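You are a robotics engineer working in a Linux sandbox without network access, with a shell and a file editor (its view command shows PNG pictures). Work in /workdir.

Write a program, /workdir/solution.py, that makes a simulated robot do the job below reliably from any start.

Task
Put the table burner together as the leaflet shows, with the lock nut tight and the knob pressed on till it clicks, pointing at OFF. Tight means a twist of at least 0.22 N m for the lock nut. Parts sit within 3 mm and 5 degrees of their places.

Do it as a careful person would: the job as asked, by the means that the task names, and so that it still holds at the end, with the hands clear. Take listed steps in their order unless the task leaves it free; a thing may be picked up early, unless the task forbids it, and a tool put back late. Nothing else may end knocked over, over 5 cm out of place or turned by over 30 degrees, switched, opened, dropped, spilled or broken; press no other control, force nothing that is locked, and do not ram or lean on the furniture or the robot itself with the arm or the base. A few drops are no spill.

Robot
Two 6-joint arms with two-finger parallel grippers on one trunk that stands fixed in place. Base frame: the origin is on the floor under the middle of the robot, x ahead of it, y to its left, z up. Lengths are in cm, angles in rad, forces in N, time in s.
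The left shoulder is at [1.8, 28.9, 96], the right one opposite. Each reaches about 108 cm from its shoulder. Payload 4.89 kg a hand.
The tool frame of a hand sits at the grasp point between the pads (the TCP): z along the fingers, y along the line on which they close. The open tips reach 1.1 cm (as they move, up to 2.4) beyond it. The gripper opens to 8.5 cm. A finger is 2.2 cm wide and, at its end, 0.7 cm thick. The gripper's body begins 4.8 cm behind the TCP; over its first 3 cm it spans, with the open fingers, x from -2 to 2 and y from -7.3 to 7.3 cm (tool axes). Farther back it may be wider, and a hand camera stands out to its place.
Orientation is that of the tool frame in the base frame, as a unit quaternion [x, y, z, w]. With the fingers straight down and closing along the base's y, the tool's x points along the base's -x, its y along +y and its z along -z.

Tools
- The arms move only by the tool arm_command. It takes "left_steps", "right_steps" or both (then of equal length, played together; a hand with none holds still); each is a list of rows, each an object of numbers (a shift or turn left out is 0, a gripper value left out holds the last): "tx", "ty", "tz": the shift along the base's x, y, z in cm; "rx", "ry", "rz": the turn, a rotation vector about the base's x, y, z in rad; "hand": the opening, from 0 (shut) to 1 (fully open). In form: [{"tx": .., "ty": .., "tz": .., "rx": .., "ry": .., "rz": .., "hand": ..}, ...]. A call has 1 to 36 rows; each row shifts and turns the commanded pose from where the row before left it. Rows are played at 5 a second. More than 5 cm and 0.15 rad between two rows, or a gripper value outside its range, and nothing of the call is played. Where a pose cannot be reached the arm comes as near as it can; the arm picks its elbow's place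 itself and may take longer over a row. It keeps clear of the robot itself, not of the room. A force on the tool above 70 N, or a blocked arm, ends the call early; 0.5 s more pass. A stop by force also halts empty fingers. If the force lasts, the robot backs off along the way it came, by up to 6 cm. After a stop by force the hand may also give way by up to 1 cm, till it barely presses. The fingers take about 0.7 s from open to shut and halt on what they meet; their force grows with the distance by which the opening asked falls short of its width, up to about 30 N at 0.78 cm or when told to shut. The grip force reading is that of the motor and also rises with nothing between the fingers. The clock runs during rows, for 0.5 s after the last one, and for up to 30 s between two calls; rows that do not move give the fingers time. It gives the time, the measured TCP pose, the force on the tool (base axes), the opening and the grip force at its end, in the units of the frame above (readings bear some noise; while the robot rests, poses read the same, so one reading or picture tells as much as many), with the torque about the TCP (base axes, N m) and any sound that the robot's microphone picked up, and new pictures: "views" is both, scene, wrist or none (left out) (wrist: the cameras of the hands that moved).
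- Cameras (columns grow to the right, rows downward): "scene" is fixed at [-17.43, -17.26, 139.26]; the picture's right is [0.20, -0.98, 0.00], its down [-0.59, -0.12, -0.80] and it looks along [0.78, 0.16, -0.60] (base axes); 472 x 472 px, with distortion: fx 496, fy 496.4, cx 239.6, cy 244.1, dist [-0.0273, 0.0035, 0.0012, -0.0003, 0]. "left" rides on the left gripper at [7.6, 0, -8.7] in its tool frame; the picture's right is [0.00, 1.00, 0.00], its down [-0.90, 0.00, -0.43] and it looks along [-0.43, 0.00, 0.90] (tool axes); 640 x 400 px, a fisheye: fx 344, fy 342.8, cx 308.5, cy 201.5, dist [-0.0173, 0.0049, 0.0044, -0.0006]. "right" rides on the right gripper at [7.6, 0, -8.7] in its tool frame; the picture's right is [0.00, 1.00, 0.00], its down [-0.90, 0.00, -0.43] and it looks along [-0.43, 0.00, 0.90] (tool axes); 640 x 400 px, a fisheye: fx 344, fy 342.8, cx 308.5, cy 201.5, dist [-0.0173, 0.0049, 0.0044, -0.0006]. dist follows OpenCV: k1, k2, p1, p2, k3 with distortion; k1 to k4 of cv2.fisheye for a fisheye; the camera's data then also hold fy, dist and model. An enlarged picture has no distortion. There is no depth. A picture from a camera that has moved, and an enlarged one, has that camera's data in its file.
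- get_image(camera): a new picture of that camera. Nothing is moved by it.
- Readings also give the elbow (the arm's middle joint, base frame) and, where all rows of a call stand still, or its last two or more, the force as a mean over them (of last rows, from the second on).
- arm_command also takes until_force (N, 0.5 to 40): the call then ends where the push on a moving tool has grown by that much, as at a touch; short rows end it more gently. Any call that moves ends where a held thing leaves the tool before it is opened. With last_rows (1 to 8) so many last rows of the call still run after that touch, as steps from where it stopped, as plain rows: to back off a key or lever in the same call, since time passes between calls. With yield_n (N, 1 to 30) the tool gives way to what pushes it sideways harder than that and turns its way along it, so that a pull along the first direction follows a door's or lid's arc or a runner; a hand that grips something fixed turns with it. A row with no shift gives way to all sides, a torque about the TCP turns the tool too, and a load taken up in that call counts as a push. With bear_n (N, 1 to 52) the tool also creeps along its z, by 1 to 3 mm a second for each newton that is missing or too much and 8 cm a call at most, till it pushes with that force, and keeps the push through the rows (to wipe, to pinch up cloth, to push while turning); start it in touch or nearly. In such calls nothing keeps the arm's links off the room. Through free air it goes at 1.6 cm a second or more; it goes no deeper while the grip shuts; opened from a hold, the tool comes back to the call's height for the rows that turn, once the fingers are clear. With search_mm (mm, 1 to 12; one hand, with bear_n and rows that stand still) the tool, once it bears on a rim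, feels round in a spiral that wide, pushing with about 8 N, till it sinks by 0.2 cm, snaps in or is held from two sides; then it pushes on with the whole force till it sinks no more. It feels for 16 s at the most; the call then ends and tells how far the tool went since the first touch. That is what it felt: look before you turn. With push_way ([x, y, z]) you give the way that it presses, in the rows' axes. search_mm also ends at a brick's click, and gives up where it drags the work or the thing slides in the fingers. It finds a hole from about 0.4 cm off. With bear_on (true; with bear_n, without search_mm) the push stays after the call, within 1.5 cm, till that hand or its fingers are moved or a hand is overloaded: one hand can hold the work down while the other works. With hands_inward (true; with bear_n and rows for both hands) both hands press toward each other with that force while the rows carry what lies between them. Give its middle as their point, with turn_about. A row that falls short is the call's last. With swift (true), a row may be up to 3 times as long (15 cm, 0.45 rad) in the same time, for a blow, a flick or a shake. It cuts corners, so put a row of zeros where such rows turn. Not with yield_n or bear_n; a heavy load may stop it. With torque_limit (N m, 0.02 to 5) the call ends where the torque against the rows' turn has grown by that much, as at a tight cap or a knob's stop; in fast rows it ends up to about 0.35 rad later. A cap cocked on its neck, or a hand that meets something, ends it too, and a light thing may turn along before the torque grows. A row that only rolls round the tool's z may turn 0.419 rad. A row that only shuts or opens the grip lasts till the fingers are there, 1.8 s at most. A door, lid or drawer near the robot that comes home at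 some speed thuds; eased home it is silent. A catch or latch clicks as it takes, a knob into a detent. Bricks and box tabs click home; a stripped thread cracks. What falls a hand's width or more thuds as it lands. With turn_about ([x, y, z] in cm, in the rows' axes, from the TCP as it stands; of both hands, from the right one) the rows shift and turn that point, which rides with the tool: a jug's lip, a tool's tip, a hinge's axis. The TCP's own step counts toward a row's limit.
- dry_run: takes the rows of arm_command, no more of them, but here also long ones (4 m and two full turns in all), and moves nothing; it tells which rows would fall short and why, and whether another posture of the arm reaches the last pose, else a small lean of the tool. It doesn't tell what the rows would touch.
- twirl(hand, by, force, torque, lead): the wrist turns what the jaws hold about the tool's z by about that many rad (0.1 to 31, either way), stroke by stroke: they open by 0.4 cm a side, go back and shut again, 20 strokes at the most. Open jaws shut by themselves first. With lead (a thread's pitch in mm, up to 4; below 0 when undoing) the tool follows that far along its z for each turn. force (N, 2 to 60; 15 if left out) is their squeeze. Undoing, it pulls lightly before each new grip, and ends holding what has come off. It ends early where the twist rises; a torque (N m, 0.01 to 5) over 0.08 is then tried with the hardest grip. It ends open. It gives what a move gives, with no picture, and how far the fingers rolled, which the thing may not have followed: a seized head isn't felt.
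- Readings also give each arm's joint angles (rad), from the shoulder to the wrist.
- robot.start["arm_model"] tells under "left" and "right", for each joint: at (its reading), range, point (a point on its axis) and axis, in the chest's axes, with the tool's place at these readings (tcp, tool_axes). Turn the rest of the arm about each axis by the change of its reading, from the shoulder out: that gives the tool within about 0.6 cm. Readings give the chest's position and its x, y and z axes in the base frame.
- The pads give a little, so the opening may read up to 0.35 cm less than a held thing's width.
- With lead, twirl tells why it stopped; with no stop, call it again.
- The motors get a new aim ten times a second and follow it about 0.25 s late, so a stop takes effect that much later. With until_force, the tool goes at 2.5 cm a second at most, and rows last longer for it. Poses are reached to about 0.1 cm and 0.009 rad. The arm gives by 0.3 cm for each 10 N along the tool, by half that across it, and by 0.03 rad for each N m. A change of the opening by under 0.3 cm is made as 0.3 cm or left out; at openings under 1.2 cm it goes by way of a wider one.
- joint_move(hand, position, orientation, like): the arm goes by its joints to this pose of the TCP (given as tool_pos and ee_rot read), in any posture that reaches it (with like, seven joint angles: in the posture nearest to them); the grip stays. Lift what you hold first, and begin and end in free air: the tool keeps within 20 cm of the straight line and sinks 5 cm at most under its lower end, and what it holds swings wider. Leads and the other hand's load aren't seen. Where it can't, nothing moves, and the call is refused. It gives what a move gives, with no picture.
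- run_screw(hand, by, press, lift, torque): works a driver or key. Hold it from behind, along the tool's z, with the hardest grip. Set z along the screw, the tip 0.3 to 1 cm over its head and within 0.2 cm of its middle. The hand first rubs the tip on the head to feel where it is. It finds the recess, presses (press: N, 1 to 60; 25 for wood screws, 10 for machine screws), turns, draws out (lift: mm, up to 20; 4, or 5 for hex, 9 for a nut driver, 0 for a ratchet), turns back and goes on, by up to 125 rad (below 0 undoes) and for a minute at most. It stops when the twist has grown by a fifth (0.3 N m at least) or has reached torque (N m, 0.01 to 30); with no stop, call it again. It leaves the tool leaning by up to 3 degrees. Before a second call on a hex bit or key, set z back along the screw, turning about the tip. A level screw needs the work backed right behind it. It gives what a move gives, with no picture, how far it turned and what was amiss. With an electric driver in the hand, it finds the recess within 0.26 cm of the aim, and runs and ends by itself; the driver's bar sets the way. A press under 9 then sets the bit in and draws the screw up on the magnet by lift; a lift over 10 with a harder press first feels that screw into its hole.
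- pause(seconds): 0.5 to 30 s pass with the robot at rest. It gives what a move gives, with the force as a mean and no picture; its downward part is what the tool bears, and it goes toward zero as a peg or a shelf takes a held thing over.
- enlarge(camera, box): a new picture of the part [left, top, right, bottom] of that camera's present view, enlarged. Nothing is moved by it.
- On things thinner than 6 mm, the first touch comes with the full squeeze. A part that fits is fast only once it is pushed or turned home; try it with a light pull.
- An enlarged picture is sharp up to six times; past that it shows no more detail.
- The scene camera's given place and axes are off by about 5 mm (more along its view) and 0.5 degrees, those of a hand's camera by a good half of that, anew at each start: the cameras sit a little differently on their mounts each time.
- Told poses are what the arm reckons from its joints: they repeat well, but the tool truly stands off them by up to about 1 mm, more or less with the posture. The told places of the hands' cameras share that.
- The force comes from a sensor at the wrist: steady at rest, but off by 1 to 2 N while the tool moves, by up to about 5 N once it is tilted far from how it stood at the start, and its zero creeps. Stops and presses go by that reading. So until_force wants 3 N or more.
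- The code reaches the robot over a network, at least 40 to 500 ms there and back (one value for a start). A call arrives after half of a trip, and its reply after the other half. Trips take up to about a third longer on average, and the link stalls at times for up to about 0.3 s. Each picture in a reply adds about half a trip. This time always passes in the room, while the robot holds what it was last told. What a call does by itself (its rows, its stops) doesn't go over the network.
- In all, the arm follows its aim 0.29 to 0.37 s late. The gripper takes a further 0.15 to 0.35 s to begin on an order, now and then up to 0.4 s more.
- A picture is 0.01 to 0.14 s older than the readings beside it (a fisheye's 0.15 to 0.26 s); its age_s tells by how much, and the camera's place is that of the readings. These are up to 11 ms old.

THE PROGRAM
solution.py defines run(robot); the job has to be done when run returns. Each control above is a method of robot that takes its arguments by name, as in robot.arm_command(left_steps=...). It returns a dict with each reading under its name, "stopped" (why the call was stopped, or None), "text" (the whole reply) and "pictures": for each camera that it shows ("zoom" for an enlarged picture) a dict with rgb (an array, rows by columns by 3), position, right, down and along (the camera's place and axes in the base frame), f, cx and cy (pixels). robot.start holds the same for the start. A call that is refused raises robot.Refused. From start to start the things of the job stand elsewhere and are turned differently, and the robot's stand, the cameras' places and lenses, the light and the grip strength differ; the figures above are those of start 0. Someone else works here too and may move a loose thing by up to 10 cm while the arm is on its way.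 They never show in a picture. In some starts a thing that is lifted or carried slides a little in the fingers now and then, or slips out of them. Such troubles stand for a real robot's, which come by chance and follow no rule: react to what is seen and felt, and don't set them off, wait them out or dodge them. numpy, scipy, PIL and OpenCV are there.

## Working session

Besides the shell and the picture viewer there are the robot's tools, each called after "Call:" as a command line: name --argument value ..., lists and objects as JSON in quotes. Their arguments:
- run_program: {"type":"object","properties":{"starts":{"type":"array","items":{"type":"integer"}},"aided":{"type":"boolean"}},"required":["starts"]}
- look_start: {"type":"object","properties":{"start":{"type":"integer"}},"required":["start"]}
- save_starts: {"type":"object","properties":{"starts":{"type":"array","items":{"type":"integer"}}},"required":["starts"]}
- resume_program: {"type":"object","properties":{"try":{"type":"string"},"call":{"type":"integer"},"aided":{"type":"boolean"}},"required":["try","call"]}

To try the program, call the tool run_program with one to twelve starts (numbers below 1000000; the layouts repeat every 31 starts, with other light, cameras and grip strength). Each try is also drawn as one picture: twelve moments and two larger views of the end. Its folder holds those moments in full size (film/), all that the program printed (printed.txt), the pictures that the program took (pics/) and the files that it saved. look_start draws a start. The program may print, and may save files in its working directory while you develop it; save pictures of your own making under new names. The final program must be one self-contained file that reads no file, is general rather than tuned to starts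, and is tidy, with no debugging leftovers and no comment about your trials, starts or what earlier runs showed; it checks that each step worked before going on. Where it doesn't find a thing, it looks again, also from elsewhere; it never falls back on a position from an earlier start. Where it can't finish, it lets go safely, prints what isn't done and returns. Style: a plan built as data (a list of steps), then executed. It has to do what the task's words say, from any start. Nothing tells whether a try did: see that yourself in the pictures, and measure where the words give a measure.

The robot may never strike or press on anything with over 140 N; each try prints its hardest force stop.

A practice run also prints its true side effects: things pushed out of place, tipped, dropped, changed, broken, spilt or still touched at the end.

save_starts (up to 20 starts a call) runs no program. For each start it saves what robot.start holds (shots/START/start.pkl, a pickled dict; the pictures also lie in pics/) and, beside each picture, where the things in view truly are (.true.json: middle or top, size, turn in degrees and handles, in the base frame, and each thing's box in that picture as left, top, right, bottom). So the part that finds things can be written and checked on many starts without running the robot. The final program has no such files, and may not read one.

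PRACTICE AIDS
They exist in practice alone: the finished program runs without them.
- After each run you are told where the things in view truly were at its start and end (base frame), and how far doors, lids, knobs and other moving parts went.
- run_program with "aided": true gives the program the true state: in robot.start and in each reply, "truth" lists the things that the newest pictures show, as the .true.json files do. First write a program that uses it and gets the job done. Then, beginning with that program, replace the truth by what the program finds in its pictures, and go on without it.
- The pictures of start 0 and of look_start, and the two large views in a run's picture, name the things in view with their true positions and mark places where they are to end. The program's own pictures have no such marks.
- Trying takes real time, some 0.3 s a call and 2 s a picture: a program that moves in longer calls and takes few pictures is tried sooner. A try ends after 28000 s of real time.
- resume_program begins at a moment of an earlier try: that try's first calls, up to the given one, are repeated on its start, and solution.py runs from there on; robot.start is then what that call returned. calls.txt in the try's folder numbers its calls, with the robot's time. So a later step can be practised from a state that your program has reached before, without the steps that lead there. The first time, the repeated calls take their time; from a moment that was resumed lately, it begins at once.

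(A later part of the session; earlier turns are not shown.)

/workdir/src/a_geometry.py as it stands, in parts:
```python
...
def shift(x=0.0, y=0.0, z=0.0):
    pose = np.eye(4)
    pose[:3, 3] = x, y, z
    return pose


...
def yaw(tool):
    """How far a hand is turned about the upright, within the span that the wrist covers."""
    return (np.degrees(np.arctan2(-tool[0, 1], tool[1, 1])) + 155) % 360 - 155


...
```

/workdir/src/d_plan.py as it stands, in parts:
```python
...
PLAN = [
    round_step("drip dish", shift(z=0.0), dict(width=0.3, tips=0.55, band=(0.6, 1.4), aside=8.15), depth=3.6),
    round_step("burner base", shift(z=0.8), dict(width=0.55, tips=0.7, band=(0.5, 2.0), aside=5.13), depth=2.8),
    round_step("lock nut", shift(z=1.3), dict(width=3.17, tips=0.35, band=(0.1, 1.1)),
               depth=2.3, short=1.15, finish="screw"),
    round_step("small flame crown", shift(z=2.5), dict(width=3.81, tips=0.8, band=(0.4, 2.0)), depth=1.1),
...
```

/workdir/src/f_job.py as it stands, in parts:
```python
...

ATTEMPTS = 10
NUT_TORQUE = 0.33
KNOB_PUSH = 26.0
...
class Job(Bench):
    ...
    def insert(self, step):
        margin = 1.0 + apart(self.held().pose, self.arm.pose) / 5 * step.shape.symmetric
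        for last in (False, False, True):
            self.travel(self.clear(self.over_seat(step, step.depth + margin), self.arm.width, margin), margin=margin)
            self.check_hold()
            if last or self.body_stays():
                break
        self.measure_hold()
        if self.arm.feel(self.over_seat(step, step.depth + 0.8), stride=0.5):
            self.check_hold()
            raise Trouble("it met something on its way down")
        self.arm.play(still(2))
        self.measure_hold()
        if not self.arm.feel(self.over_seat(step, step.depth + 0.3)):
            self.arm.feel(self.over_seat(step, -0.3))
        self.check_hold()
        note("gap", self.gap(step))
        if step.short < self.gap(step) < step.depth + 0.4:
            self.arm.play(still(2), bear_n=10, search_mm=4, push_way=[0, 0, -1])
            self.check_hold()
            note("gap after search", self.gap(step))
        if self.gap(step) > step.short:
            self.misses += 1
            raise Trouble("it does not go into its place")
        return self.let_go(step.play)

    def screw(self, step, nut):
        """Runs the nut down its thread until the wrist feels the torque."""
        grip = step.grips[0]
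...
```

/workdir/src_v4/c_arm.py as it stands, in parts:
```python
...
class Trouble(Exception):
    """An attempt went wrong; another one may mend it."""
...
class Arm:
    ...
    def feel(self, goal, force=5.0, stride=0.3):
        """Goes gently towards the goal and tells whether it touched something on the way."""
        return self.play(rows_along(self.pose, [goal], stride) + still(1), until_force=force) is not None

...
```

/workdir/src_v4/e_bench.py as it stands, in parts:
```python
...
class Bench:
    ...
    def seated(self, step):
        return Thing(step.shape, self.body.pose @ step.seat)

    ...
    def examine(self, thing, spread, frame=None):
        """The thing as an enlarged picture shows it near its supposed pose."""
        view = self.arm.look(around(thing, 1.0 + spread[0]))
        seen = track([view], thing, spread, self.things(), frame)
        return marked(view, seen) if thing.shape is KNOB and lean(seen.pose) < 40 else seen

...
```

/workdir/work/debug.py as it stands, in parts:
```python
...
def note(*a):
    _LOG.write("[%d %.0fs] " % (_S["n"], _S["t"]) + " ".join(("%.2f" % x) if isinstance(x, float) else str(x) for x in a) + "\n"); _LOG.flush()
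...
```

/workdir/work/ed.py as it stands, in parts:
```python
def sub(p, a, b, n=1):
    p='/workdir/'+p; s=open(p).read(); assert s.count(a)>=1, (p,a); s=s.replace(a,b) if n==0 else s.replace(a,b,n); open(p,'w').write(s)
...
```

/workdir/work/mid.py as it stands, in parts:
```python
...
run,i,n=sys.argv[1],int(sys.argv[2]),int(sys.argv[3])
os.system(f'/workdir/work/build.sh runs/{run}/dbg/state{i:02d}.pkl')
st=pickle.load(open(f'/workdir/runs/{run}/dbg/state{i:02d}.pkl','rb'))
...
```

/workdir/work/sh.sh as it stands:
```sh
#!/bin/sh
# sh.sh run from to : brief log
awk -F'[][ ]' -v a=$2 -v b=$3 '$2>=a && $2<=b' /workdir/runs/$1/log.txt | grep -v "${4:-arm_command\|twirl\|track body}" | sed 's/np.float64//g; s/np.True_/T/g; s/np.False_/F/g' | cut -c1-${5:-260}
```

```bash
cd /workdir; grep -l "torque_limit" runs/*/log.txt; grep -h "confirm gas knob" runs/01[6-9]*/log.txt runs/02*/log.txt | cut -c1-140 | tail -40; grep -h "twirl" runs/022_start10/log.txt runs/022_start4/log.txt | cut -c1-700
```

```text
runs/013_start1/log.txt
runs/015_start18/log.txt
runs/015_start9/log.txt
runs/016_start24/log.txt
runs/016_start29/log.txt
runs/021_start22/log.txt
[220 589s] confirm gas knob [-0.02  0.03 -0.01  0.08  0.    0.04] 0.92
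[222 633s] confirm gas knob [ 0.06  0.02  0.04  0.02  0.01 -1.05] 0.94
[199 568s] confirm gas knob [-0.    0.   -0.02  0.02  0.02 -1.18] 0.93
[199 570s] confirm gas knob [ 0.05  0.02  0.04 -0.02 -0.   -0.48] 0.90
[211 551s] confirm gas knob [ 0.01  0.02  0.05  0.05  0.05 -0.19] 0.94
[218 555s] confirm gas knob [-0.01  0.   -0.01  0.01 -0.   -0.69] 0.91
[216 600s] confirm gas knob [ 0.03  0.01  0.    0.06 -0.   -1.53] 0.92
[223 586s] confirm gas knob [ 0.02 -0.01  0.03  0.    0.01 -0.55] 0.92
[200 551s] confirm gas knob [0.05 0.03 0.04 0.08 0.   0.14] 0.94
[227 688s] confirm gas knob [ 0.07  0.05 -0.03  0.    0.02 -0.78] 0.93
[208 558s] confirm gas knob [-0.01  0.03 -0.02  0.12  0.02 -3.78] 0.95
[221 570s] confirm gas knob [ 0.01  0.02 -0.01  0.03  0.03  0.5 ] 0.93
[215 593s] confirm gas knob [ 0.03  0.03 -0.02  0.07  0.06 -0.4 ] 0.92
[230 661s] confirm gas knob [ 0.09  0.04 -0.05  0.01  0.06  0.22] 0.96
[214 579s] confirm gas knob [ 0.05  0.04 -0.02  0.08  0.03  0.51] 0.93
[304 774s] confirm gas knob [ 0.04 -0.02 -0.1   0.31  1.53 61.89] 0.07
[306 778s] confirm gas knob [ -0.01   0.18   0.02   0.02   2.08 157.3 ] 0.13
[347 859s] confirm gas knob [ 0.07  0.04  0.02  0.03 -0.02  1.04] 0.91
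[435 1248s] confirm gas knob [-0.16  0.02  0.12 -1.57 -1.66 64.98] 0.09
[437 1253s] confirm gas knob [-0.43  0.14  0.18  1.53 -1.14 -0.  ] 0.00
[472 1336s] confirm gas knob [ 0.02  0.02  0.01  0.02  0.04 -1.35] 0.91
[251 677s] confirm gas knob [ 0.05  0.04 -0.01  0.11  0.03  1.56] 0.93
[309 760s] confirm gas knob [-0.01  0.    0.01  0.05  0.02 -1.42] 0.91
[250 662s] confirm gas knob [ 0.08  0.04  0.04  0.07  0.02 -0.03] 0.92
[242 646s] confirm gas knob [ 0.04  0.03  0.02  0.02 -0.02 -1.09] 0.88
[280 739s] confirm gas knob [ 0.05  0.04  0.01  0.08  0.05 -0.94] 0.90
[256 654s] confirm gas knob [-0.    0.04  0.01  0.04 -0.   -0.89] 0.91
[297 697s] confirm gas knob [ 0.04  0.    0.01 -0.02  0.   -0.31] 0.92
[319 772s] confirm gas knob [-0.18 -0.06 -0.04 -0.64 -1.56 62.  ] 0.09
[321 776s] confirm gas knob [ -0.15   0.14  -0.19  -0.58   6.21 176.45] 0.12
[357 847s] confirm gas knob [-0.06  0.05  0.01  0.04  0.   -0.42] 0.94
[296 768s] confirm gas knob [-0.09 -0.14  0.19 -1.97 -2.84 54.98] 0.11
[298 772s] confirm gas knob [-0.13  0.18  0.01 -3.03  1.19  0.  ] 0.00
[334 842s] confirm gas knob [ 0.04  0.03  0.01  0.02  0.   -2.33] 0.89
[302 822s] confirm gas knob [ 0.05  0.02  0.01  0.06  0.01 -0.76] 0.92
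[134 332s]     twirl 0 {'hand': 'right', 'by': 31, 'lead': 1.5, 'torque': 0.33}  [56.78, -3.0, 84.59] F [-0.1, 0.0, 0.4] M [-0.01, -0.04, 0.01] w 4.80 0.10 fingers rolled: 17.977 | strokes: 7
[135 398s]     twirl 0 {'hand': 'right', 'by': 31, 'lead': 1.5, 'torque': 0.33}  [56.79, -3.07, 84.28] F [-0.5, 0.0, 0.5] M [-0.01, -0.08, 0.0] w 4.76 0.30 fingers rolled: 15.708 | strokes: 6
[136 461s]     twirl 0 {'hand': 'right', 'by': 31, 'lead': 1.5, 'torque': 0.33}  [56.79, -3.06, 84.15] F [0.0, 0.3, 0.3] M [-0.05, -0.02, 0.01] w 4.76 0.00 fingers rolled: 7.819 | strokes: 7 | stopped: the twist at the wrist rose to the torque asked for
[126 307s]     twirl 0 {'hand': 'right', 'by': 31, 'lead': 1.5, 'torque': 0.33}  [56.59, -7.12, 84.31] F [0.2, -0.8, -0.1] M [0.09, 0.04, 0.01] w 4.72 0.10 fingers rolled: 17.977 | strokes: 7
[127 372s]     twirl 0 {'hand': 'right', 'by': 31, 'lead': 1.5, 'torque': 0.33}  [56.63, -7.09, 83.97] F [-0.2, -0.6, 0.0] M [0.07, 0.01, 0.02] w 4.72 0.10 fingers rolled: 15.708 | strokes: 6
[128 409s]     twirl 0 {'hand': 'right', 'by': 31, 'lead': 1.5, 'torque': 0.33}  [56.66, -7.02, 83.92] F [-0.1, -0.3, -0.1] M [0.03, 0.02, 0.0] w 4.64 0.00 fingers rolled: 4.433 | strokes: 4 | stopped: the twist at the wrist rose to the torque asked for
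```

```bash
cd /workdir; work/sh.sh 022_start10 258 282 xxxx 330
```

```text
[258 698s]     arm_command 5 {'until_force': 5.0}  [39.89, -20.9, 77.3] F [-0.3, 0.1, 0.5] M [-0.03, -0.06, 0.03] w 4.64 0.00 
[259 699s]     arm_command 2  [0.0] [39.89, -20.91, 77.29] F [-0.8, 0.0, 0.5] M [-0.03, -0.15, 0.04] w 3.24 27.30 
[260 701s]     arm_command 7   [39.87, -20.93, 80.31] F [-0.4, 0.5, 0.2] M [-0.07, -0.06, 0.01] w 3.24 26.50 
[261 701s] track gas knob at [ 39.86 -20.91  77.08] lean 0.0 head 21.9 change [ 0.04  0.03  0.03 -0.    0.04 -0.  ] match 0.87 colour 0.39 0.6s ('TRUE', [39.9, -20.9, 78.2], [77.0, 79.3], 22.0, 0)
[261 701s] slide -0.03 0.87
[262 706s]     arm_command 13   [57.09, -15.91, 85.76] F [-0.6, 0.3, 0.6] M [-0.06, -0.09, 0.04] w 3.24 26.70 
[263 706s] track body at [56.82 -3.1  80.04] lean 0.1 head 1.3 change [ 0.06 -0.   -0.   -0.    0.   -0.13] match 0.92 colour 1.00 0.7s ('TRUE', [56.8, -4.3, 78.8], [74.0, 83.6], 2.0, 0)
[264 706s] track gas knob at [ 57.09 -15.91  82.54] lean 0.4 head 1.4 change [-0.03 -0.02  0.01 -0.01  0.12  0.  ] match 0.85 colour 0.56 0.6s ('TRUE', [57.1, -15.9, 83.6], [82.5, 84.8], 1.0, 0)
[265 708s]     arm_command 2 {'until_force': 5.0}  [57.09, -15.89, 85.46] F [-0.4, 0.5, 0.5] M [-0.08, -0.09, 0.03] w 3.24 26.90 
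[266 709s]     arm_command 2   [57.09, -15.89, 85.46] F [-0.5, 0.1, 0.8] M [-0.03, -0.1, 0.03] w 3.24 26.80 
[267 709s] track gas knob at [ 57.08 -15.92  82.23] lean 0.2 head 1.1 change [ 0.02 -0.03 -0.01 -0.05 -0.08 -0.  ] match 0.84 colour 0.50 0.6s ('TRUE', [57.1, -16.0, 83.3], [82.2, 84.5], -1.0, 0)
[268 712s]     arm_command 3 {'until_force': 5.0}  [57.09, -15.89, 85.02] F [-0.5, 0.2, 0.3] M [-0.05, -0.07, 0.03] w 3.24 26.60 
[269 713s]     arm_command 8 {'until_force': 5.0}  [57.12, -15.88, 84.45] F [-0.3, 0.8, 0.3] M [-0.02, -0.12, 0.02] w 3.24 26.70 stopped in row 4 (right hand): the force on the tool changed by as much as was asked; the commanded pose now lies on the row's line, as far along as the tool got
[269 713s] gap 0.94
[270 720s]     arm_command 2 {'bear_n': 10, 'search_mm': 4, 'push_way': [0, 0, -1]}  [57.2, -15.76, 83.62] F [-0.5, -1.3, 1.3] M [-0.02, -0.06, 0.03] w 3.24 27.00 the right tool went since the first touch: [0.08, 0.09, 0.02] | stopped in row 2 (right hand): it sank and bears again, or is held from two sides; the commanded pose i
[270 720s] gap after search 0.11
[271 722s]     arm_command 2  [4.23] [57.2, -15.77, 83.62] F [-0.6, 0.1, 0.2] M [-0.02, -0.1, 0.03] w 4.24 0.00 
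[272 724s]     arm_command 7   [57.21, -15.67, 87.63] F [-0.7, 0.1, 0.0] M [-0.01, -0.11, 0.01] w 4.24 0.00 
[273 726s]     arm_command 5  [0.0] [57.17, -15.88, 87.91] F [-0.4, 0.4, 0.6] M [-0.06, -0.07, 0.02] w 0.00 21.90 
[274 728s]     arm_command 3   [57.08, -15.91, 85.87] F [-0.3, 0.4, 1.0] M [-0.07, -0.06, 0.04] w 0.00 21.80 
[275 731s]     arm_command 18 {'until_force': 26.0}  [57.06, -15.94, 84.88] F [-0.4, 0.4, 2.4] M [0.0, -0.08, 0.01] w 0.00 16.50 heard: snap | stopped in row 15 (right hand): the force on the tool changed by as much as was asked; the commanded pose now lies on the row's line, as far along as the tool got
[276 733s]     arm_command 6   [56.99, -15.83, 87.93] F [-0.7, 0.2, 0.0] M [-0.05, -0.12, 0.0] w 0.00 22.00 
[277 736s]     arm_command 5  [4.63] [57.12, -15.93, 88.05] F [-0.7, 0.0, 0.3] M [-0.01, -0.12, 0.0] w 4.64 0.10 
[278 736s] track gas knob at [ 57.14 -15.87  80.27] lean 0.1 head 1.4 change [ 0.07  0.05 -0.01  0.03  0.06 -0.  ] match 0.86 colour 0.89 0.6s ('TRUE', [57.2, -15.9, 81.4], [80.2, 82.5], 1.0, 0)
[279 739s]     arm_command 6  [8.53] [54.43, -15.91, 94.38] F [-0.5, 0.3, 0.5] M [-0.06, -0.1, 0.02] w 8.52 0.10 
[280 739s] track gas knob at [ 57.12 -15.88  80.29] lean 0.1 head 1.4 change [ 0.05  0.04  0.01  0.08  0.05 -0.  ] match 0.90 colour 0.89 0.6s ('TRUE', [57.2, -15.9, 81.4], [80.2, 82.5], 1.0, 0)
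[280 739s] confirm gas knob [ 0.05  0.04  0.01  0.08  0.05 -0.94] 0.90
[280 739s] ==== STEP 8 pan support
[281 743s]     arm_command 14  [8.53] [65.93, 0.23, 112.91] F [-0.2, -0.4, 0.6] M [0.03, -0.08, -0.01] w 8.52 0.00 
[282 743s] grip 1.15 (True, 0.0, 1.4, (10.83323516488814))
```

```bash
cd /workdir; n=$(grep torque_limit runs/021_start22/log.txt | sed 's/^\[\([0-9]*\) .*/\1/'); work/sh.sh 021_start22 $((n-7)) $((n+5)) xxxx 300; for r in 013_start1 015_start18 015_start9 016_start24 016_start29; do echo $r; grep -B9 -A6 torque_limit runs/$r/log.txt | grep "track gas\|torque_limit\|confirm" | cut -c1-260; done
```

```text
[239 644s]     arm_command 6   [56.57, -16.64, 87.9] F [0.0, -0.3, -1.4] M [0.01, 0.01, -0.01] w 0.00 23.70 
[240 646s]     arm_command 5  [4.63] [56.59, -16.54, 88.0] F [0.2, -0.3, -1.3] M [0.03, 0.04, -0.02] w 4.60 0.00 
[241 646s] track gas knob at [ 56.68 -16.56  80.25] lean 0.1 head -1.6 change [ 0.07  0.02  0.01  0.05  0.05 -0.  ] match 0.85 colour 0.67 0.6s ('TRUE', [56.7, -16.6, 81.4], [80.2, 82.5], -4.0, 0)
[242 649s]     arm_command 3   [56.59, -16.54, 88.0] F [0.2, 0.0, -1.0] M [-0.02, 0.04, -0.01] w 4.60 0.10 
[243 650s]     arm_command 3   [56.68, -16.68, 85.45] F [-0.2, 0.3, 0.1] M [-0.05, -0.02, 0.0] w 4.60 0.10 
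[244 652s]     arm_command 5 {'until_force': 5.0}  [56.6, -16.52, 83.47] F [0.5, 0.3, -0.4] M [-0.07, 0.08, 0.01] w 4.60 0.00 
[245 655s]     arm_command 2  [0.0] [56.6, -16.56, 83.48] F [-0.8, -3.1, 0.4] M [-0.24, 0.12, 0.01] w 3.23 30.00 
[246 656s]     arm_command 3 {'torque_limit': 0.4}  [56.6, -16.56, 83.48] F [-1.6, -3.0, 0.0] M [-0.12, 0.01, -0.04] w 3.23 30.80 
[247 658s]     arm_command 2  [4.63] [56.63, -16.48, 83.48] F [-0.1, 0.0, -0.6] M [-0.02, -0.02, 0.0] w 4.64 0.10 
[248 660s]     arm_command 6   [56.59, -16.47, 87.44] F [-0.5, 0.0, -0.8] M [-0.02, -0.05, 0.0] w 4.64 0.00 
[249 662s]     arm_command 6  [8.53] [53.94, -16.54, 94.42] F [0.1, 0.1, -0.8] M [-0.03, 0.02, -0.01] w 8.51 0.00 
[250 662s] track gas knob at [ 56.7  -16.54  80.28] lean 0.1 head -1.6 change [ 0.08  0.04  0.04  0.07  0.02 -0.  ] match 0.92 colour 0.89 0.7s ('TRUE', [56.7, -16.6, 81.4], [80.2, 82.5], -1.0, 0)
[250 662s] confirm gas knob [ 0.08  0.04  0.04  0.07  0.02 -0.03] 0.92
[250 662s] ==== STEP 8 pan support
[251 667s]     arm_command 14  [8.53] [66.7, -0.98, 112.92] F [-0.5, -0.2, 0.0] M [0.01, -0.05, 0.0] w 8.51 0.00 
013_start1
[139 420s] track gas knob at [ 56.93 -16.92  80.26] lean 0.1 head 1.8 change [ 0.04  0.06  0.04  0.07  0.05 -0.  ] match 0.92 colour 1.00 0.5s ('TRUE', [56.9, -17.0, 81.4], [80.2, 82.5], 8.0, 0)
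[139 420s] confirm gas knob [0.04 0.06 0.04 0.08 0.04 6.21] 0.92
[140 420s] track gas knob at [ 56.94 -16.93  80.27] lean 0.1 head 1.8 change [ 0.04  0.06  0.04 -0.    0.   -0.  ] match 0.91 colour 1.00 0.4s ('TRUE', [56.9, -17.0, 81.4], [80.2, 82.5], 8.0, 0)
[143 426s] track gas knob at [ 56.9  -16.94  80.25] lean 0.1 head 1.8 change [ 0.01  0.04  0.02 -0.    0.   -0.  ] match 0.83 colour 0.11 0.5s ('TRUE', [56.9, -17.0, 81.4], [80.2, 82.5], 8.0, 0)
[144 428s]     arm_command 4 {'torque_limit': 0.15}  [56.96, -16.94, 83.53] F [0.1, -0.7, 0.3] M [0.09, 0.01, -0.06] w 3.24 27.80 stopped in row 3 (right hand): the torque grew by the amount asked; the commanded pose is now the measured one
[145 428s] track gas knob at [ 56.91 -16.95  80.24] lean 0.1 head 1.8 change [ 0.02  0.03  0.01 -0.    0.   -0.  ] match 0.85 colour 0.11 0.5s ('TRUE', [56.9, -17.0, 81.4], [80.2, 82.5], 7.0, 0)
[146 431s]     arm_command 4 {'torque_limit': 0.15}  [56.96, -16.94, 83.53] F [0.4, -0.1, -0.1] M [0.01, 0.06, 0.06] w 3.24 28.00 
[147 431s] track gas knob at [ 56.88 -16.94  80.24] lean 0.1 head 1.8 change [-0.01  0.04  0.01 -0.    0.   -0.  ] match 0.87 colour 0.28 0.5s ('TRUE', [56.9, -17.0, 81.4], [80.2, 82.5], 5.0, 0)
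[148 434s]     arm_command 4 {'torque_limit': 0.15}  [56.96, -16.95, 83.53] F [0.2, -0.6, 0.3] M [0.05, 0.03, 0.05] w 3.24 28.30 
[149 434s] track gas knob at [ 56.92 -16.93  80.24] lean 0.1 head 1.8 change [ 0.02  0.06  0.02 -0.    0.   -0.  ] match 0.90 colour 0.28 0.6s ('TRUE', [56.9, -17.0, 81.4], [80.2, 82.5], 2.0, 0)
[150 436s]     arm_command 4 {'torque_limit': 0.15}  [56.96, -16.95, 83.53] F [0.0, 0.1, -0.1] M [-0.01, 0.0, -0.01] w 3.24 27.90 stopped in row 4 (right hand): the torque grew by the amount asked; the commanded pose is now the measured one
[151 436s] track gas knob at [ 56.91 -16.95  80.25] lean 0.1 head 1.8 change [ 0.02  0.03  0.02 -0.    0.   -0.  ] match 0.87 colour 0.28 0.5s ('TRUE', [56.9, -17.0, 81.4], [80.2, 82.5], 1.0, 0)
[153 440s] track gas knob at [ 56.91 -16.95  80.25] lean 0.1 head 1.8 change [ 0.01  0.03  0.02 -0.    0.   -0.  ] match 0.87 colour 0.33 0.5s ('TRUE', [56.9, -17.0, 81.4], [80.2, 82.5], 1.0, 0)
015_start18
[193 542s] track gas knob at [ 58.32 -18.63  80.26] lean 0.1 head 1.6 change [-0.02  0.01  0.02  0.02 -0.01 -0.  ] match 0.84 colour 0.78 0.6s ('TRUE', [58.3, -18.6, 81.4], [80.2, 82.5], -2.0, 0)
[198 552s]     arm_command 3 {'torque_limit': 0.4}  [58.34, -18.57, 83.45] F [-2.2, 2.2, 0.8] M [0.04, 0.03, -0.05] w 3.25 27.80 
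[202 558s] track gas knob at [ 58.33 -18.62  80.27] lean 0.1 head 1.6 change [-0.01  0.02  0.03  0.02  0.    0.  ] match 0.93 colour 0.94 0.7s ('TRUE', [58.3, -18.6, 81.4], [80.2, 82.5], 1.0, 0)
[202 558s] confirm gas knob [-0.01  0.02  0.03  0.02  0.   -0.72] 0.93
015_start9
[205 658s] track gas knob at [ 57.05 -17.9   80.24] lean 0.2 head 3.3 change [ 0.03  0.03 -0.01 -0.03 -0.04  0.  ] match 0.87 colour 0.50 0.6s ('TRUE', [56.9, -17.9, 81.4], [80.2, 82.5], 1.0, 0)
[210 671s]     arm_command 3 {'torque_limit': 0.4}  [57.02, -17.92, 83.46] F [1.5, 3.0, -0.4] M [0.06, 0.07, -0.04] w 3.25 40.40 
[214 679s] track gas knob at [ 57.08 -17.92  80.25] lean 0.1 head 3.3 change [ 0.06  0.    0.   -0.01  0.05  0.  ] match 0.91 colour 0.94 0.6s ('TRUE', [56.9, -17.9, 81.4], [80.2, 82.5], 4.0, 0)
[214 679s] confirm gas knob [ 0.06  0.    0.   -0.01  0.05  0.07] 0.91
016_start24
[209 540s] track gas knob at [ 57.58 -20.23  80.19] lean 0.1 head 0.3 change [-0.01 -0.   -0.01  0.05  0.04 -0.  ] match 0.89 colour 0.89 0.7s ('TRUE', [57.6, -20.2, 81.4], [80.2, 82.5], -4.0, 0)
[214 549s]     arm_command 3 {'torque_limit': 0.4}  [57.66, -20.18, 83.36] F [0.1, 0.0, 0.3] M [0.05, 0.0, -0.04] w 3.24 26.80 
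[218 555s] track gas knob at [ 57.58 -20.22  80.19] lean 0.1 head 0.3 change [-0.01  0.   -0.01  0.01 -0.   -0.  ] match 0.91 colour 0.89 0.7s ('TRUE', [57.6, -20.2, 81.4], [80.2, 82.5], 0.0, 0)
[218 555s] confirm gas knob [-0.01  0.   -0.01  0.01 -0.   -0.69] 0.91
016_start29
[199 543s] track gas knob at [ 56.38 -18.7   80.17] lean 0.1 head -2.7 change [-0.02  0.02 -0.02  0.1  -0.01 -0.  ] match 0.92 colour 0.72 0.7s ('TRUE', [56.4, -18.6, 81.4], [80.2, 82.5], -8.0, 0)
[204 552s]     arm_command 3 {'torque_limit': 0.4}  [56.42, -18.65, 83.42] F [-0.4, 0.5, 0.0] M [-0.03, -0.02, 0.02] w 3.24 32.80 stopped in row 3 (right hand): the torque grew by the amount asked; the commanded pose is now the measured one
[208 558s] track gas knob at [ 56.39 -18.68  80.16] lean 0.1 head -2.7 change [-0.01  0.03 -0.02  0.12  0.01 -0.  ] match 0.95 colour 0.94 0.7s ('TRUE', [56.4, -18.6, 81.4], [80.2, 82.5], -7.0, 0)
[208 558s] confirm gas knob [-0.01  0.03 -0.02  0.12  0.02 -3.78] 0.95
```

```bash
cd /workdir; work/sh.sh 016_start29 186 208 xxxx 330
```

```text
[186 516s]     arm_command 4 {'until_force': 5.0}  [56.41, -18.66, 85.34] F [0.1, 0.0, 0.2] M [0.01, 0.02, -0.01] w 3.24 32.80 
[187 517s]     arm_command 2   [56.41, -18.67, 85.35] F [0.0, -0.1, 0.0] M [0.03, 0.0, -0.01] w 3.24 33.20 
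[188 517s] track gas knob at [ 56.36 -18.68  82.17] lean 0.2 head -2.9 change [-0.    0.04 -0.   -0.04 -0.07 -0.  ] match 0.88 colour 0.39 0.7s ('TRUE', [56.4, -18.6, 83.4], [82.2, 84.5], -4.0, 0)
[189 519s]     arm_command 3 {'until_force': 5.0}  [56.42, -18.66, 84.94] F [-0.1, 0.0, 0.4] M [0.01, -0.03, -0.02] w 3.24 32.70 
[190 521s]     arm_command 8 {'until_force': 5.0}  [56.46, -18.74, 84.35] F [-0.1, 0.4, -0.2] M [-0.05, -0.02, -0.02] w 3.24 32.50 stopped in row 5 (right hand): the force on the tool changed by as much as was asked; the commanded pose now lies on the row's line, as far along as the tool got
[190 521s] gap 0.99
[191 527s]     arm_command 2 {'bear_n': 10, 'search_mm': 4, 'push_way': [0, 0, -1]}  [56.33, -18.71, 83.48] F [0.0, 0.6, 1.0] M [-0.1, -0.03, -0.01] w 3.24 32.90 the right tool went since the first touch: [-0.1, 0.0, 0.03] | stopped in row 2 (right hand): it sank and bears again, or is held from two sides; the commanded pose is 
[191 527s] gap after search 0.12
[192 528s]     arm_command 2  [4.23] [56.33, -18.7, 83.48] F [-0.3, 0.5, 0.0] M [-0.08, -0.07, -0.01] w 4.25 0.00 
[193 530s]     arm_command 6   [56.23, -18.71, 87.46] F [0.0, -0.2, 0.0] M [0.01, -0.02, 0.0] w 4.25 0.00 
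[194 533s]     arm_command 7  [0.0] [56.45, -18.74, 87.84] F [-0.2, 0.0, -0.3] M [-0.01, -0.05, 0.0] w 0.00 26.70 
[195 534s]     arm_command 3   [56.33, -18.76, 85.77] F [0.2, -0.3, 0.3] M [0.05, 0.03, -0.01] w 0.00 26.70 
[196 538s]     arm_command 18 {'until_force': 26.0}  [56.35, -18.74, 84.85] F [-0.6, 0.1, 3.0] M [0.03, -0.03, 0.01] w 0.00 22.90 heard: snap | stopped in row 15 (right hand): the force on the tool changed by as much as was asked; the commanded pose now lies on the row's line, as far along as the tool got
[197 540s]     arm_command 6   [56.4, -18.71, 87.82] F [-0.3, 0.1, -0.2] M [-0.01, -0.04, -0.02] w 0.00 26.50 
[198 543s]     arm_command 7  [4.63] [56.38, -18.7, 87.93] F [0.4, 0.1, -0.7] M [-0.02, 0.06, -0.02] w 4.63 0.00 
[199 543s] track gas knob at [ 56.38 -18.7   80.17] lean 0.1 head -2.7 change [-0.02  0.02 -0.02  0.1  -0.01 -0.  ] match 0.92 colour 0.72 0.7s ('TRUE', [56.4, -18.6, 81.4], [80.2, 82.5], -8.0, 0)
[200 546s]     arm_command 3   [56.39, -18.7, 87.94] F [-0.4, 0.2, -0.3] M [-0.04, -0.06, 0.0] w 4.63 0.20 
[201 547s]     arm_command 3   [56.44, -18.64, 85.4] F [-0.4, 0.0, 0.8] M [0.01, -0.05, 0.01] w 4.63 0.10 
[202 549s]     arm_command 5 {'until_force': 5.0}  [56.41, -18.74, 83.36] F [-0.1, 0.2, 0.5] M [-0.03, -0.04, -0.01] w 4.63 0.10 
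[203 550s]     arm_command 2  [0.0] [56.43, -18.65, 83.42] F [0.1, 3.3, 0.8] M [-0.02, -0.06, -0.02] w 3.24 32.70 
[204 552s]     arm_command 3 {'torque_limit': 0.4}  [56.42, -18.65, 83.42] F [-0.4, 0.5, 0.0] M [-0.03, -0.02, 0.02] w 3.24 32.80 stopped in row 3 (right hand): the torque grew by the amount asked; the commanded pose is now the measured one
[205 553s]     arm_command 2  [4.63] [56.42, -18.65, 83.42] F [-0.1, 0.0, -0.1] M [-0.03, 0.0, -0.01] w 4.63 0.00 
[206 555s]     arm_command 6   [56.38, -18.65, 87.46] F [0.0, 0.4, -0.6] M [-0.09, -0.01, -0.03] w 4.63 0.00 
[207 558s]     arm_command 7  [8.53] [53.8, -18.7, 94.3] F [-0.6, 0.1, -0.3] M [0.0, -0.09, -0.03] w 8.52 0.00 
[208 558s] track gas knob at [ 56.39 -18.68  80.16] lean 0.1 head -2.7 change [-0.01  0.03 -0.02  0.12  0.01 -0.  ] match 0.95 colour 0.94 0.7s ('TRUE', [56.4, -18.6, 81.4], [80.2, 82.5], -7.0, 0)
[208 558s] confirm gas knob [-0.01  0.03 -0.02  0.12  0.02 -3.78] 0.95
[208 558s] ==== STEP 8 pan support
```

```bash
cd /workdir; python3 - <<'E'
import sys; sys.path.insert(0,'/workdir/work')
from ed import *
A='src/a_geometry.py'; C='src/c_arm.py'; D='src/d_plan.py'; E='src/e_bench.py'; F='src/f_job.py'
sub(F,'''            raise Trouble("it does not go into its place")
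''','''            raise Trouble("it does not go into its place")
        if step.finish == "click":
            self.arm.feel(shift(z=-1.3) @ self.arm.pose, force=KNOB_PUSH, stride=0.15)
            note("pressed", self.arm.clicked, yaw(self.arm.pose), self.examine(self.seated(step), (0.15, 0.15, 0.15, 1, 1, 0)).match)
''')
sub(F,'ATTEMPTS = 10','ATTEMPTS = 12')
E
cat >> work/debug.py <<'E'
_ONLY = None
_carry3 = Job.carry_out
def _co3(self, step):
    if _ONLY is None or PLAN.index(step) in _ONLY: return _carry3(self, step)
Job.carry_out = _co3
E
work/build.sh -; echo "_ONLY=[7]" >> solution.py
```

```text
1726 solution.py
```

Call:
run_program --starts '[29,24,18,9,22,1,3,5,11,15]' --aided true

```text
start 29: the program ran to its end; ended at 117 s after 66 calls; force stops 0; side effects: none; picture: runs/026_start29/film.png
truly, at the start (base frame, cm): burner body middle [57.0, -7.1, 78.8], turned -3.0 degrees; pan support middle [90.2, -5.9, 78.1], turned 175.0 degrees; pan support middle [90.6, -1.5, 78.1], turned 175.0 degrees; pan support middle [91.0, 2.9, 78.1], turned 175.0 degrees; pan support middle [91.4, 7.3, 78.1], turned 175.0 degrees; drip dish middle [31.8, 4.8, 74.7], turned 6.0 degrees; burner base middle [30.5, -16.3, 75.0], turned 5.0 degrees; small flame crown middle [74.7, -22.7, 75.0], turned -13.0 degrees; small enamel disc middle [81.5, -22.4, 74.7], turned 10.0 degrees; large flame crown middle [78.0, 5.2, 75.0], turned 4.0 degrees; enamel ring middle [77.3, -9.2, 74.7], turned 0.0 degrees; lock nut middle [41.4, -11.3, 74.6], turned 0.0 degrees; gas knob middle [39.9, -17.3, 75.1], turned -2.0 degrees; leaflet middle [52.7, 28.3, 87.3], turned -6.0 degrees
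truly, at the end (base frame, cm): burner body middle [57.0, -7.1, 78.8], turned -3.0 degrees; pan support middle [90.2, -5.9, 78.1], turned 175.0 degrees; pan support middle [90.6, -1.5, 78.1], turned 175.0 degrees; pan support middle [91.0, 2.9, 78.1], turned 175.0 degrees; pan support middle [91.4, 7.3, 78.1], turned 175.0 degrees; drip dish middle [31.8, 4.8, 74.7], turned 6.0 degrees; burner base middle [30.5, -16.3, 75.0], turned 5.0 degrees; small flame crown middle [74.7, -22.7, 75.0], turned -13.0 degrees; small enamel disc middle [81.5, -22.4, 74.7], turned 10.0 degrees; large flame crown middle [78.0, 5.2, 75.0], turned 4.0 degrees; enamel ring middle [77.3, -9.2, 74.7], turned 0.0 degrees; lock nut middle [41.4, -11.3, 74.6], turned 0.0 degrees; gas knob middle [56.4, -18.6, 81.4], turned -2.0 degrees; leaflet middle [52.7, 28.3, 87.3], turned -6.0 degrees

start 24: the program ran to its end; ended at 118 s after 63 calls; force stops 0; side effects: none; picture: runs/026_start24/film.png
truly, at the start (base frame, cm): burner body middle [57.6, -8.6, 78.8], turned 0.0 degrees; pan support middle [89.9, -4.0, 78.1], turned 169.0 degrees; pan support middle [90.7, 0.3, 78.1], turned 169.0 degrees; pan support middle [91.5, 4.6, 78.1], turned 169.0 degrees; pan support middle [92.4, 8.9, 78.1], turned 169.0 degrees; drip dish middle [30.3, 6.7, 74.7], turned 0.0 degrees; burner base middle [29.2, -16.6, 75.0], turned 16.0 degrees; small flame crown middle [74.2, -19.8, 75.0], turned -15.0 degrees; small enamel disc middle [86.8, -15.3, 74.7], turned -2.0 degrees; large flame crown middle [77.3, 5.2, 75.0], turned 0.0 degrees; enamel ring middle [77.3, -9.2, 74.7], turned 0.0 degrees; lock nut middle [34.7, -5.6, 74.6], turned 20.0 degrees; gas knob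 middle [39.8, -20.6, 75.1], turned 0.0 degrees; leaflet middle [64.9, 27.4, 87.3], turned -9.0 degrees
truly, at the end (base frame, cm): burner body middle [57.6, -8.6, 78.8], turned 0.0 degrees; pan support middle [89.9, -4.0, 78.1], turned 169.0 degrees; pan support middle [90.7, 0.3, 78.1], turned 169.0 degrees; pan support middle [91.5, 4.6, 78.1], turned 169.0 degrees; pan support middle [92.4, 8.9, 78.1], turned 169.0 degrees; drip dish middle [30.3, 6.7, 74.7], turned 0.0 degrees; burner base middle [29.2, -16.6, 75.0], turned 16.0 degrees; small flame crown middle [74.2, -19.8, 75.0], turned -15.0 degrees; small enamel disc middle [86.8, -15.3, 74.7], turned -2.0 degrees; large flame crown middle [77.3, 5.2, 75.0], turned 0.0 degrees; enamel ring middle [77.3, -9.2, 74.7], turned 0.0 degrees; lock nut middle [34.7, -5.6, 74.6], turned 20.0 degrees; gas knob middle [57.6, -20.2, 81.4], turned -1.0 degrees; leaflet middle [64.9, 27.4, 87.3], turned -9.0 degrees

start 18: the program ran to its end; ended at 114 s after 57 calls; force stops 0; side effects: none; picture: runs/026_start18/film.png
truly, at the start (base frame, cm): burner body middle [58.0, -7.0, 78.8], turned 1.0 degrees; pan support middle [90.2, -7.1, 78.1], turned 171.0 degrees; pan support middle [90.9, -2.7, 78.1], turned 171.0 degrees; pan support middle [91.5, 1.6, 78.1], turned 171.0 degrees; pan support middle [92.2, 6.0, 78.1], turned 171.0 degrees; drip dish middle [31.7, 9.2, 74.7], turned -11.0 degrees; burner base middle [29.9, -15.3, 75.0], turned -12.0 degrees; small flame crown middle [75.1, -20.3, 75.0], turned -9.0 degrees; small enamel disc middle [85.5, -20.3, 74.7], turned -17.0 degrees; large flame crown middle [77.0, 4.7, 75.0], turned 1.0 degrees; enamel ring middle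 [77.3, -9.2, 74.7], turned 0.0 degrees; lock nut middle [39.3, -4.5, 74.6], turned 23.0 degrees; gas knob middle [41.9, -21.2, 75.1], turned -16.0 degrees; leaflet middle [67.0, 24.5, 87.3], turned -2.0 degrees
truly, at the end (base frame, cm): burner body middle [58.0, -7.0, 78.8], turned 1.0 degrees; pan support middle [90.2, -7.1, 78.1], turned 171.0 degrees; pan support middle [90.9, -2.7, 78.1], turned 171.0 degrees; pan support middle [91.5, 1.6, 78.1], turned 171.0 degrees; pan support middle [92.2, 6.0, 78.1], turned 171.0 degrees; drip dish middle [31.7, 9.2, 74.7], turned -11.0 degrees; burner base middle [29.9, -15.3, 75.0], turned -12.0 degrees; small flame crown middle [75.1, -20.3, 75.0], turned -9.0 degrees; small enamel disc middle [85.5, -20.3, 74.7], turned -17.0 degrees; large flame crown middle [77.0, 4.7, 75.0], turned 1.0 degrees; enamel ring middle [77.3, -9.2, 74.7], turned 0.0 degrees; lock nut middle [39.3, -4.5, 74.6], turned 23.0 degrees; gas knob middle [58.3, -18.6, 81.4], turned 0.0 degrees; leaflet middle [67.0, 24.5, 87.3], turned -2.0 degrees

start 9: the program ran to its end; ended at 185 s after 77 calls; force stops 0; side effects: none; picture: runs/026_start9/film.png
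truly, at the start (base frame, cm): burner body middle [56.2, -6.4, 78.8], turned 4.0 degrees; pan support middle [92.6, -6.0, 78.1], turned -170.0 degrees; pan support middle [91.8, -1.7, 78.1], turned -170.0 degrees; pan support middle [91.0, 2.7, 78.1], turned -170.0 degrees; pan support middle [90.2, 7.0, 78.1], turned -170.0 degrees; drip dish middle [30.4, 0.8, 74.7], turned -1.0 degrees; burner base middle [30.1, -18.1, 75.0], turned 14.0 degrees; small flame crown middle [74.4, -19.8, 75.0], turned -3.0 degrees; small enamel disc middle [81.2, -22.3, 74.7], turned 16.0 degrees; large flame crown middle [78.3, 3.8, 75.0], turned -2.0 degrees; enamel ring middle [77.0, -9.8, 74.7], turned -5.0 degrees; lock nut middle [40.5, -14.8, 74.6], turned 3.0 degrees; gas knob middle [40.3, -22.6, 75.1], turned -1.0 degrees; leaflet middle [57.1, 24.4, 87.3], turned 4.0 degrees
truly, at the end (base frame, cm): burner body middle [56.2, -6.4, 78.8], turned 4.0 degrees; pan support middle [92.6, -6.0, 78.1], turned -170.0 degrees; pan support middle [91.8, -1.7, 78.1], turned -170.0 degrees; pan support middle [91.0, 2.7, 78.1], turned -170.0 degrees; pan support middle [90.2, 7.0, 78.1], turned -170.0 degrees; drip dish middle [30.4, 0.8, 74.7], turned -1.0 degrees; burner base middle [30.1, -18.1, 75.0], turned 14.0 degrees; small flame crown middle [74.4, -19.8, 75.0], turned -3.0 degrees; small enamel disc middle [81.2, -22.3, 74.7], turned 16.0 degrees; large flame crown middle [78.3, 3.8, 75.0], turned -2.0 degrees; enamel ring middle [77.0, -9.8, 74.7], turned -5.0 degrees; lock nut middle [40.5, -14.8, 74.6], turned 3.0 degrees; gas knob middle [57.0, -17.9, 81.4], turned 2.0 degrees; leaflet middle [57.1, 24.4, 87.3], turned 4.0 degrees
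The gas knob: it is not where it was

start 22: the program ran to its end; ended at 113 s after 59 calls; force stops 0; side effects: none; picture: runs/026_start22/film.png
truly, at the start (base frame, cm): burner body middle [57.0, -5.0, 78.8], turned -1.0 degrees; pan support middle [90.5, -17.9, 78.1], turned 177.0 degrees; pan support middle [90.7, -13.5, 78.1], turned 177.0 degrees; pan support middle [91.0, -9.1, 78.1], turned 177.0 degrees; pan support middle [91.2, -4.7, 78.1], turned 177.0 degrees; drip dish middle [32.3, 2.5, 74.7], turned 10.0 degrees; burner base middle [29.5, -17.3, 75.0], turned 13.0 degrees; small flame crown middle [74.5, -22.3, 75.0], turned 0.0 degrees; small enamel disc middle [80.3, -20.5, 74.7], turned -4.0 degrees; large flame crown middle [78.3, 6.5, 75.0], turned -1.0 degrees; enamel ring middle [77.5, -9.3, 74.7], turned -2.0 degrees; lock nut middle [40.9, -14.5, 74.6], turned -4.0 degrees; gas knob middle [39.2, -21.1, 75.1], turned 1.0 degrees; leaflet middle [64.7, 25.8, 87.3], turned 5.0 degrees
truly, at the end (base frame, cm): burner body middle [57.0, -5.0, 78.8], turned -1.0 degrees; pan support middle [90.5, -17.9, 78.1], turned 177.0 degrees; pan support middle [90.7, -13.5, 78.1], turned 177.0 degrees; pan support middle [91.0, -9.1, 78.1], turned 177.0 degrees; pan support middle [91.2, -4.7, 78.1], turned 177.0 degrees; drip dish middle [32.3, 2.5, 74.7], turned 10.0 degrees; burner base middle [29.5, -17.3, 75.0], turned 13.0 degrees; small flame crown middle [74.5, -22.3, 75.0], turned 0.0 degrees; small enamel disc middle [80.3, -20.5, 74.7], turned -4.0 degrees; large flame crown middle [78.3, 6.5, 75.0], turned -1.0 degrees; enamel ring middle [77.5, -9.3, 74.7], turned -2.0 degrees; lock nut middle [40.9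, -14.5, 74.6], turned -4.0 degrees; gas knob middle [56.7, -16.6, 81.4], turned -2.0 degrees; leaflet middle [64.7, 25.8, 87.3], turned 5.0 degrees

start 1: the program ran to its end; ended at 121 s after 61 calls; force stops 0; side effects: none; picture: runs/026_start1/film.png
truly, at the start (base frame, cm): burner body middle [56.5, -5.4, 78.8], turned 2.0 degrees; pan support middle [89.8, -19.9, 78.1], turned 174.0 degrees; pan support middle [90.2, -15.5, 78.1], turned 174.0 degrees; pan support middle [90.6, -11.1, 78.1], turned 174.0 degrees; pan support middle [91.1, -6.7, 78.1], turned 174.0 degrees; drip dish middle [31.6, 2.2, 74.7], turned 4.0 degrees; burner base middle [29.1, -18.9, 75.0], turned -11.0 degrees; small flame crown middle [74.5, -18.7, 75.0], turned -16.0 degrees; small enamel disc middle [80.9, -19.5, 74.7], turned 5.0 degrees; large flame crown middle [79.6, 6.0, 75.0], turned -1.0 degrees; enamel ring middle [76.8, -8.0, 74.7], turned -2.0 degrees; lock nut middle [41.2, -12.7, 74.6], turned 8.0 degrees; gas knob middle [40.3, -21.3, 75.1], turned -9.0 degrees; leaflet middle [49.9, 24.6, 87.3], turned 0.0 degrees; drying block middle [89.1, -13.2, 75.2], turned -6.0 degrees
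truly, at the end (base frame, cm): burner body middle [56.5, -5.4, 78.8], turned 2.0 degrees; pan support middle [89.8, -19.9, 78.1], turned 174.0 degrees; pan support middle [90.2, -15.5, 78.1], turned 174.0 degrees; pan support middle [90.6, -11.1, 78.1], turned 174.0 degrees; pan support middle [91.1, -6.7, 78.1], turned 174.0 degrees; drip dish middle [31.6, 2.2, 74.7], turned 4.0 degrees; burner base middle [29.1, -18.9, 75.0], turned -11.0 degrees; small flame crown middle [74.5, -18.7, 75.0], turned -16.0 degrees; small enamel disc middle [80.9, -19.5, 74.7], turned 5.0 degrees; large flame crown middle [79.6, 6.0, 75.0], turned -1.0 degrees; enamel ring middle [76.8, -8.0, 74.7], turned -2.0 degrees; lock nut middle [41.2, -12.7, 74.6], turned 8.0 degrees; gas knob middle [56.9, -17.0, 81.4], turned 1.0 degrees; leaflet middle [49.9, 24.6, 87.3], turned 0.0 degrees

start 3: the program ran to its end; ended at 129 s after 65 calls; force stops 0; side effects: none; picture: runs/026_start3/film.png
truly, at the start (base frame, cm): burner body middle [56.9, -3.7, 78.8], turned 4.0 degrees; pan support middle [91.3, -8.8, 78.1], turned -178.0 degrees; pan support middle [91.2, -4.4, 78.1], turned -178.0 degrees; pan support middle [91.1, 0.0, 78.1], turned -178.0 degrees; pan support middle [91.0, 4.4, 78.1], turned -178.0 degrees; drip dish middle [31.7, 3.8, 74.7], turned -2.0 degrees; burner base middle [31.0, -14.4, 75.0], turned 2.0 degrees; small flame crown middle [66.1, -23.5, 75.0], turned 1.0 degrees; small enamel disc middle [83.6, -19.8, 74.7], turned 20.0 degrees; large flame crown middle [78.2, 4.9, 75.0], turned 8.0 degrees; enamel ring middle [77.3, -9.2, 74.7], turned 0.0 degrees; lock nut middle [41.1, -10.8, 74.6], turned -6.0 degrees; gas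 knob middle [51.1, -23.4, 75.1], turned -8.0 degrees; leaflet middle [49.2, 24.8, 87.3], turned 0.0 degrees
truly, at the end (base frame, cm): burner body middle [57.0, -3.7, 78.8], turned 4.0 degrees; pan support middle [91.3, -8.8, 78.1], turned -178.0 degrees; pan support middle [91.2, -4.4, 78.1], turned -178.0 degrees; pan support middle [91.1, 0.0, 78.1], turned -178.0 degrees; pan support middle [91.0, 4.4, 78.1], turned -178.0 degrees; drip dish middle [31.7, 3.8, 74.7], turned -2.0 degrees; burner base middle [31.0, -14.4, 75.0], turned 2.0 degrees; small flame crown middle [66.1, -23.5, 75.0], turned 1.0 degrees; small enamel disc middle [83.6, -19.8, 74.7], turned 20.0 degrees; large flame crown middle [78.2, 4.9, 75.0], turned 8.0 degrees; enamel ring middle [77.3, -9.2, 74.7], turned 0.0 degrees; lock nut middle [41.1, -10.8, 74.6], turned -6.0 degrees; gas knob middle [57.9, -15.2, 81.4], turned 5.0 degrees; leaflet middle [49.2, 24.8, 87.3], turned 0.0 degrees

start 5: the program ran to its end; ended at 115 s after 61 calls; force stops 0; side effects: none; picture: runs/026_start5/film.png
truly, at the start (base frame, cm): burner body middle [57.7, -6.2, 78.8], turned 2.0 degrees; pan support middle [93.0, -13.3, 78.1], turned -177.0 degrees; pan support middle [92.8, -9.0, 78.1], turned -177.0 degrees; pan support middle [92.6, -4.6, 78.1], turned -177.0 degrees; pan support middle [92.4, -0.2, 78.1], turned -177.0 degrees; drip dish middle [30.5, 6.5, 74.7], turned 2.0 degrees; burner base middle [28.4, -15.8, 75.0], turned -6.0 degrees; small flame crown middle [73.3, -21.1, 75.0], turned -5.0 degrees; small enamel disc middle [79.3, -20.7, 74.7], turned 8.0 degrees; large flame crown middle [79.2, 4.0, 75.0], turned -2.0 degrees; enamel ring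 middle [77.3, -9.2, 74.7], turned 0.0 degrees; lock nut middle [40.5, -12.8, 74.6], turned 4.0 degrees; gas knob middle [38.4, -21.5, 75.1], turned 5.0 degrees; leaflet middle [61.3, 26.5, 87.3], turned 0.0 degrees
truly, at the end (base frame, cm): burner body middle [57.7, -6.2, 78.8], turned 2.0 degrees; pan support middle [93.0, -13.3, 78.1], turned -177.0 degrees; pan support middle [92.8, -9.0, 78.1], turned -177.0 degrees; pan support middle [92.6, -4.6, 78.1], turned -177.0 degrees; pan support middle [92.4, -0.2, 78.1], turned -177.0 degrees; drip dish middle [30.5, 6.5, 74.7], turned 2.0 degrees; burner base middle [28.4, -15.8, 75.0], turned -6.0 degrees; small flame crown middle [73.3, -21.1, 75.0], turned -5.0 degrees; small enamel disc middle [79.3, -20.7, 74.7], turned 8.0 degrees; large flame crown middle [79.2, 4.0, 75.0], turned -2.0 degrees; enamel ring middle [77.3, -9.2, 74.7], turned 0.0 degrees; lock nut middle [40.5, -12.8, 74.6], turned 4.0 degrees; gas knob middle [58.1, -17.8, 81.4], turned 2.0 degrees; leaflet middle [61.3, 26.5, 87.3], turned 0.0 degrees

start 11: the program ran to its end; ended at 119 s after 64 calls; force stops 0; side effects: none; picture: runs/026_start11/film.png
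truly, at the start (base frame, cm): burner body middle [55.6, -4.7, 78.8], turned -1.0 degrees; pan support middle [90.0, -6.5, 78.1], turned -177.0 degrees; pan support middle [89.8, -2.1, 78.1], turned -177.0 degrees; pan support middle [89.5, 2.3, 78.1], turned -177.0 degrees; pan support middle [89.3, 6.6, 78.1], turned -177.0 degrees; drip dish middle [32.0, 3.1, 74.7], turned -2.0 degrees; burner base middle [29.1, -15.1, 75.0], turned 6.0 degrees; small flame crown middle [72.9, -20.8, 75.0], turned -6.0 degrees; small enamel disc middle [84.6, -21.4, 74.7], turned 30.0 degrees; large flame crown middle [75.7, 5.6, 75.0], turned 6.0 degrees; enamel ring middle [77.2, -10.4, 74.7], turned 0.0 degrees; lock nut middle [40.2, -10.7, 74.6], turned -1.0 degrees; gas knob middle [45.6, -23.4, 75.1], turned 8.0 degrees; leaflet middle [59.9, 25.5, 87.3], turned -6.0 degrees; drying block middle [88.3, 0.0, 75.2], turned 3.0 degrees
truly, at the end (base frame, cm): burner body middle [55.6, -4.8, 78.8], turned -1.0 degrees; pan support middle [90.0, -6.5, 78.1], turned -177.0 degrees; pan support middle [89.8, -2.1, 78.1], turned -177.0 degrees; pan support middle [89.5, 2.3, 78.1], turned -177.0 degrees; pan support middle [89.3, 6.6, 78.1], turned -177.0 degrees; drip dish middle [32.0, 3.1, 74.7], turned -2.0 degrees; burner base middle [29.1, -15.1, 75.0], turned 6.0 degrees; small flame crown middle [72.9, -20.8, 75.0], turned -6.0 degrees; small enamel disc middle [84.6, -21.4, 74.7], turned 30.0 degrees; large flame crown middle [75.7, 5.6, 75.0], turned 6.0 degrees; enamel ring middle [77.2, -10.4, 74.7], turned 0.0 degrees; lock nut middle [40.2, -10.7, 74.6], turned -1.0 degrees; gas knob middle [55.4, -16.3, 81.4], turned -1.0 degrees; leaflet middle [59.9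, 25.5, 87.3], turned -6.0 degrees

start 15: the program ran to its end; ended at 132 s after 63 calls; force stops 0; side effects: none; picture: runs/026_start15/film.png
truly, at the start (base frame, cm): burner body middle [56.6, -6.1, 78.8], turned 4.0 degrees; pan support middle [92.5, -15.9, 78.1], turned -176.0 degrees; pan support middle [92.2, -11.6, 78.1], turned -176.0 degrees; pan support middle [91.8, -7.2, 78.1], turned -176.0 degrees; pan support middle [91.5, -2.8, 78.1], turned -176.0 degrees; drip dish middle [32.5, 2.3, 74.7], turned -3.0 degrees; burner base middle [30.4, -14.0, 75.0], turned -7.0 degrees; small flame crown middle [74.7, -19.9, 75.0], turned -29.0 degrees; small enamel disc middle [81.6, -22.0, 74.7], turned 3.0 degrees; large flame crown middle [77.0, 5.7, 75.0], turned -1.0 degrees; enamel ring middle [78.6, -9.0, 74.7], turned -6.0 degrees; lock nut middle [40.3, -13.1, 74.6], turned -3.0 degrees; gas knob middle [40.6, -20.8, 75.1], turned 5.0 degrees; leaflet middle [58.1, 25.2, 87.3], turned -7.0 degrees
truly, at the end (base frame, cm): burner body middle [56.6, -6.1, 78.8], turned 4.0 degrees; pan support middle [92.5, -15.9, 78.1], turned -176.0 degrees; pan support middle [92.2, -11.6, 78.1], turned -176.0 degrees; pan support middle [91.8, -7.2, 78.1], turned -176.0 degrees; pan support middle [91.5, -2.8, 78.1], turned -176.0 degrees; drip dish middle [32.5, 2.3, 74.7], turned -3.0 degrees; burner base middle [30.4, -14.0, 75.0], turned -7.0 degrees; small flame crown middle [74.7, -19.9, 75.0], turned -29.0 degrees; small enamel disc middle [81.6, -22.0, 74.7], turned 3.0 degrees; large flame crown middle [77.0, 5.7, 75.0], turned -1.0 degrees; enamel ring middle [78.6, -9.0, 74.7], turned -6.0 degrees; lock nut middle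 [40.3, -13.1, 74.6], turned -3.0 degrees; gas knob middle [57.3, -17.6, 81.4], turned 5.0 degrees; leaflet middle [58.1, 25.2, 87.3], turned -7.0 degrees
```

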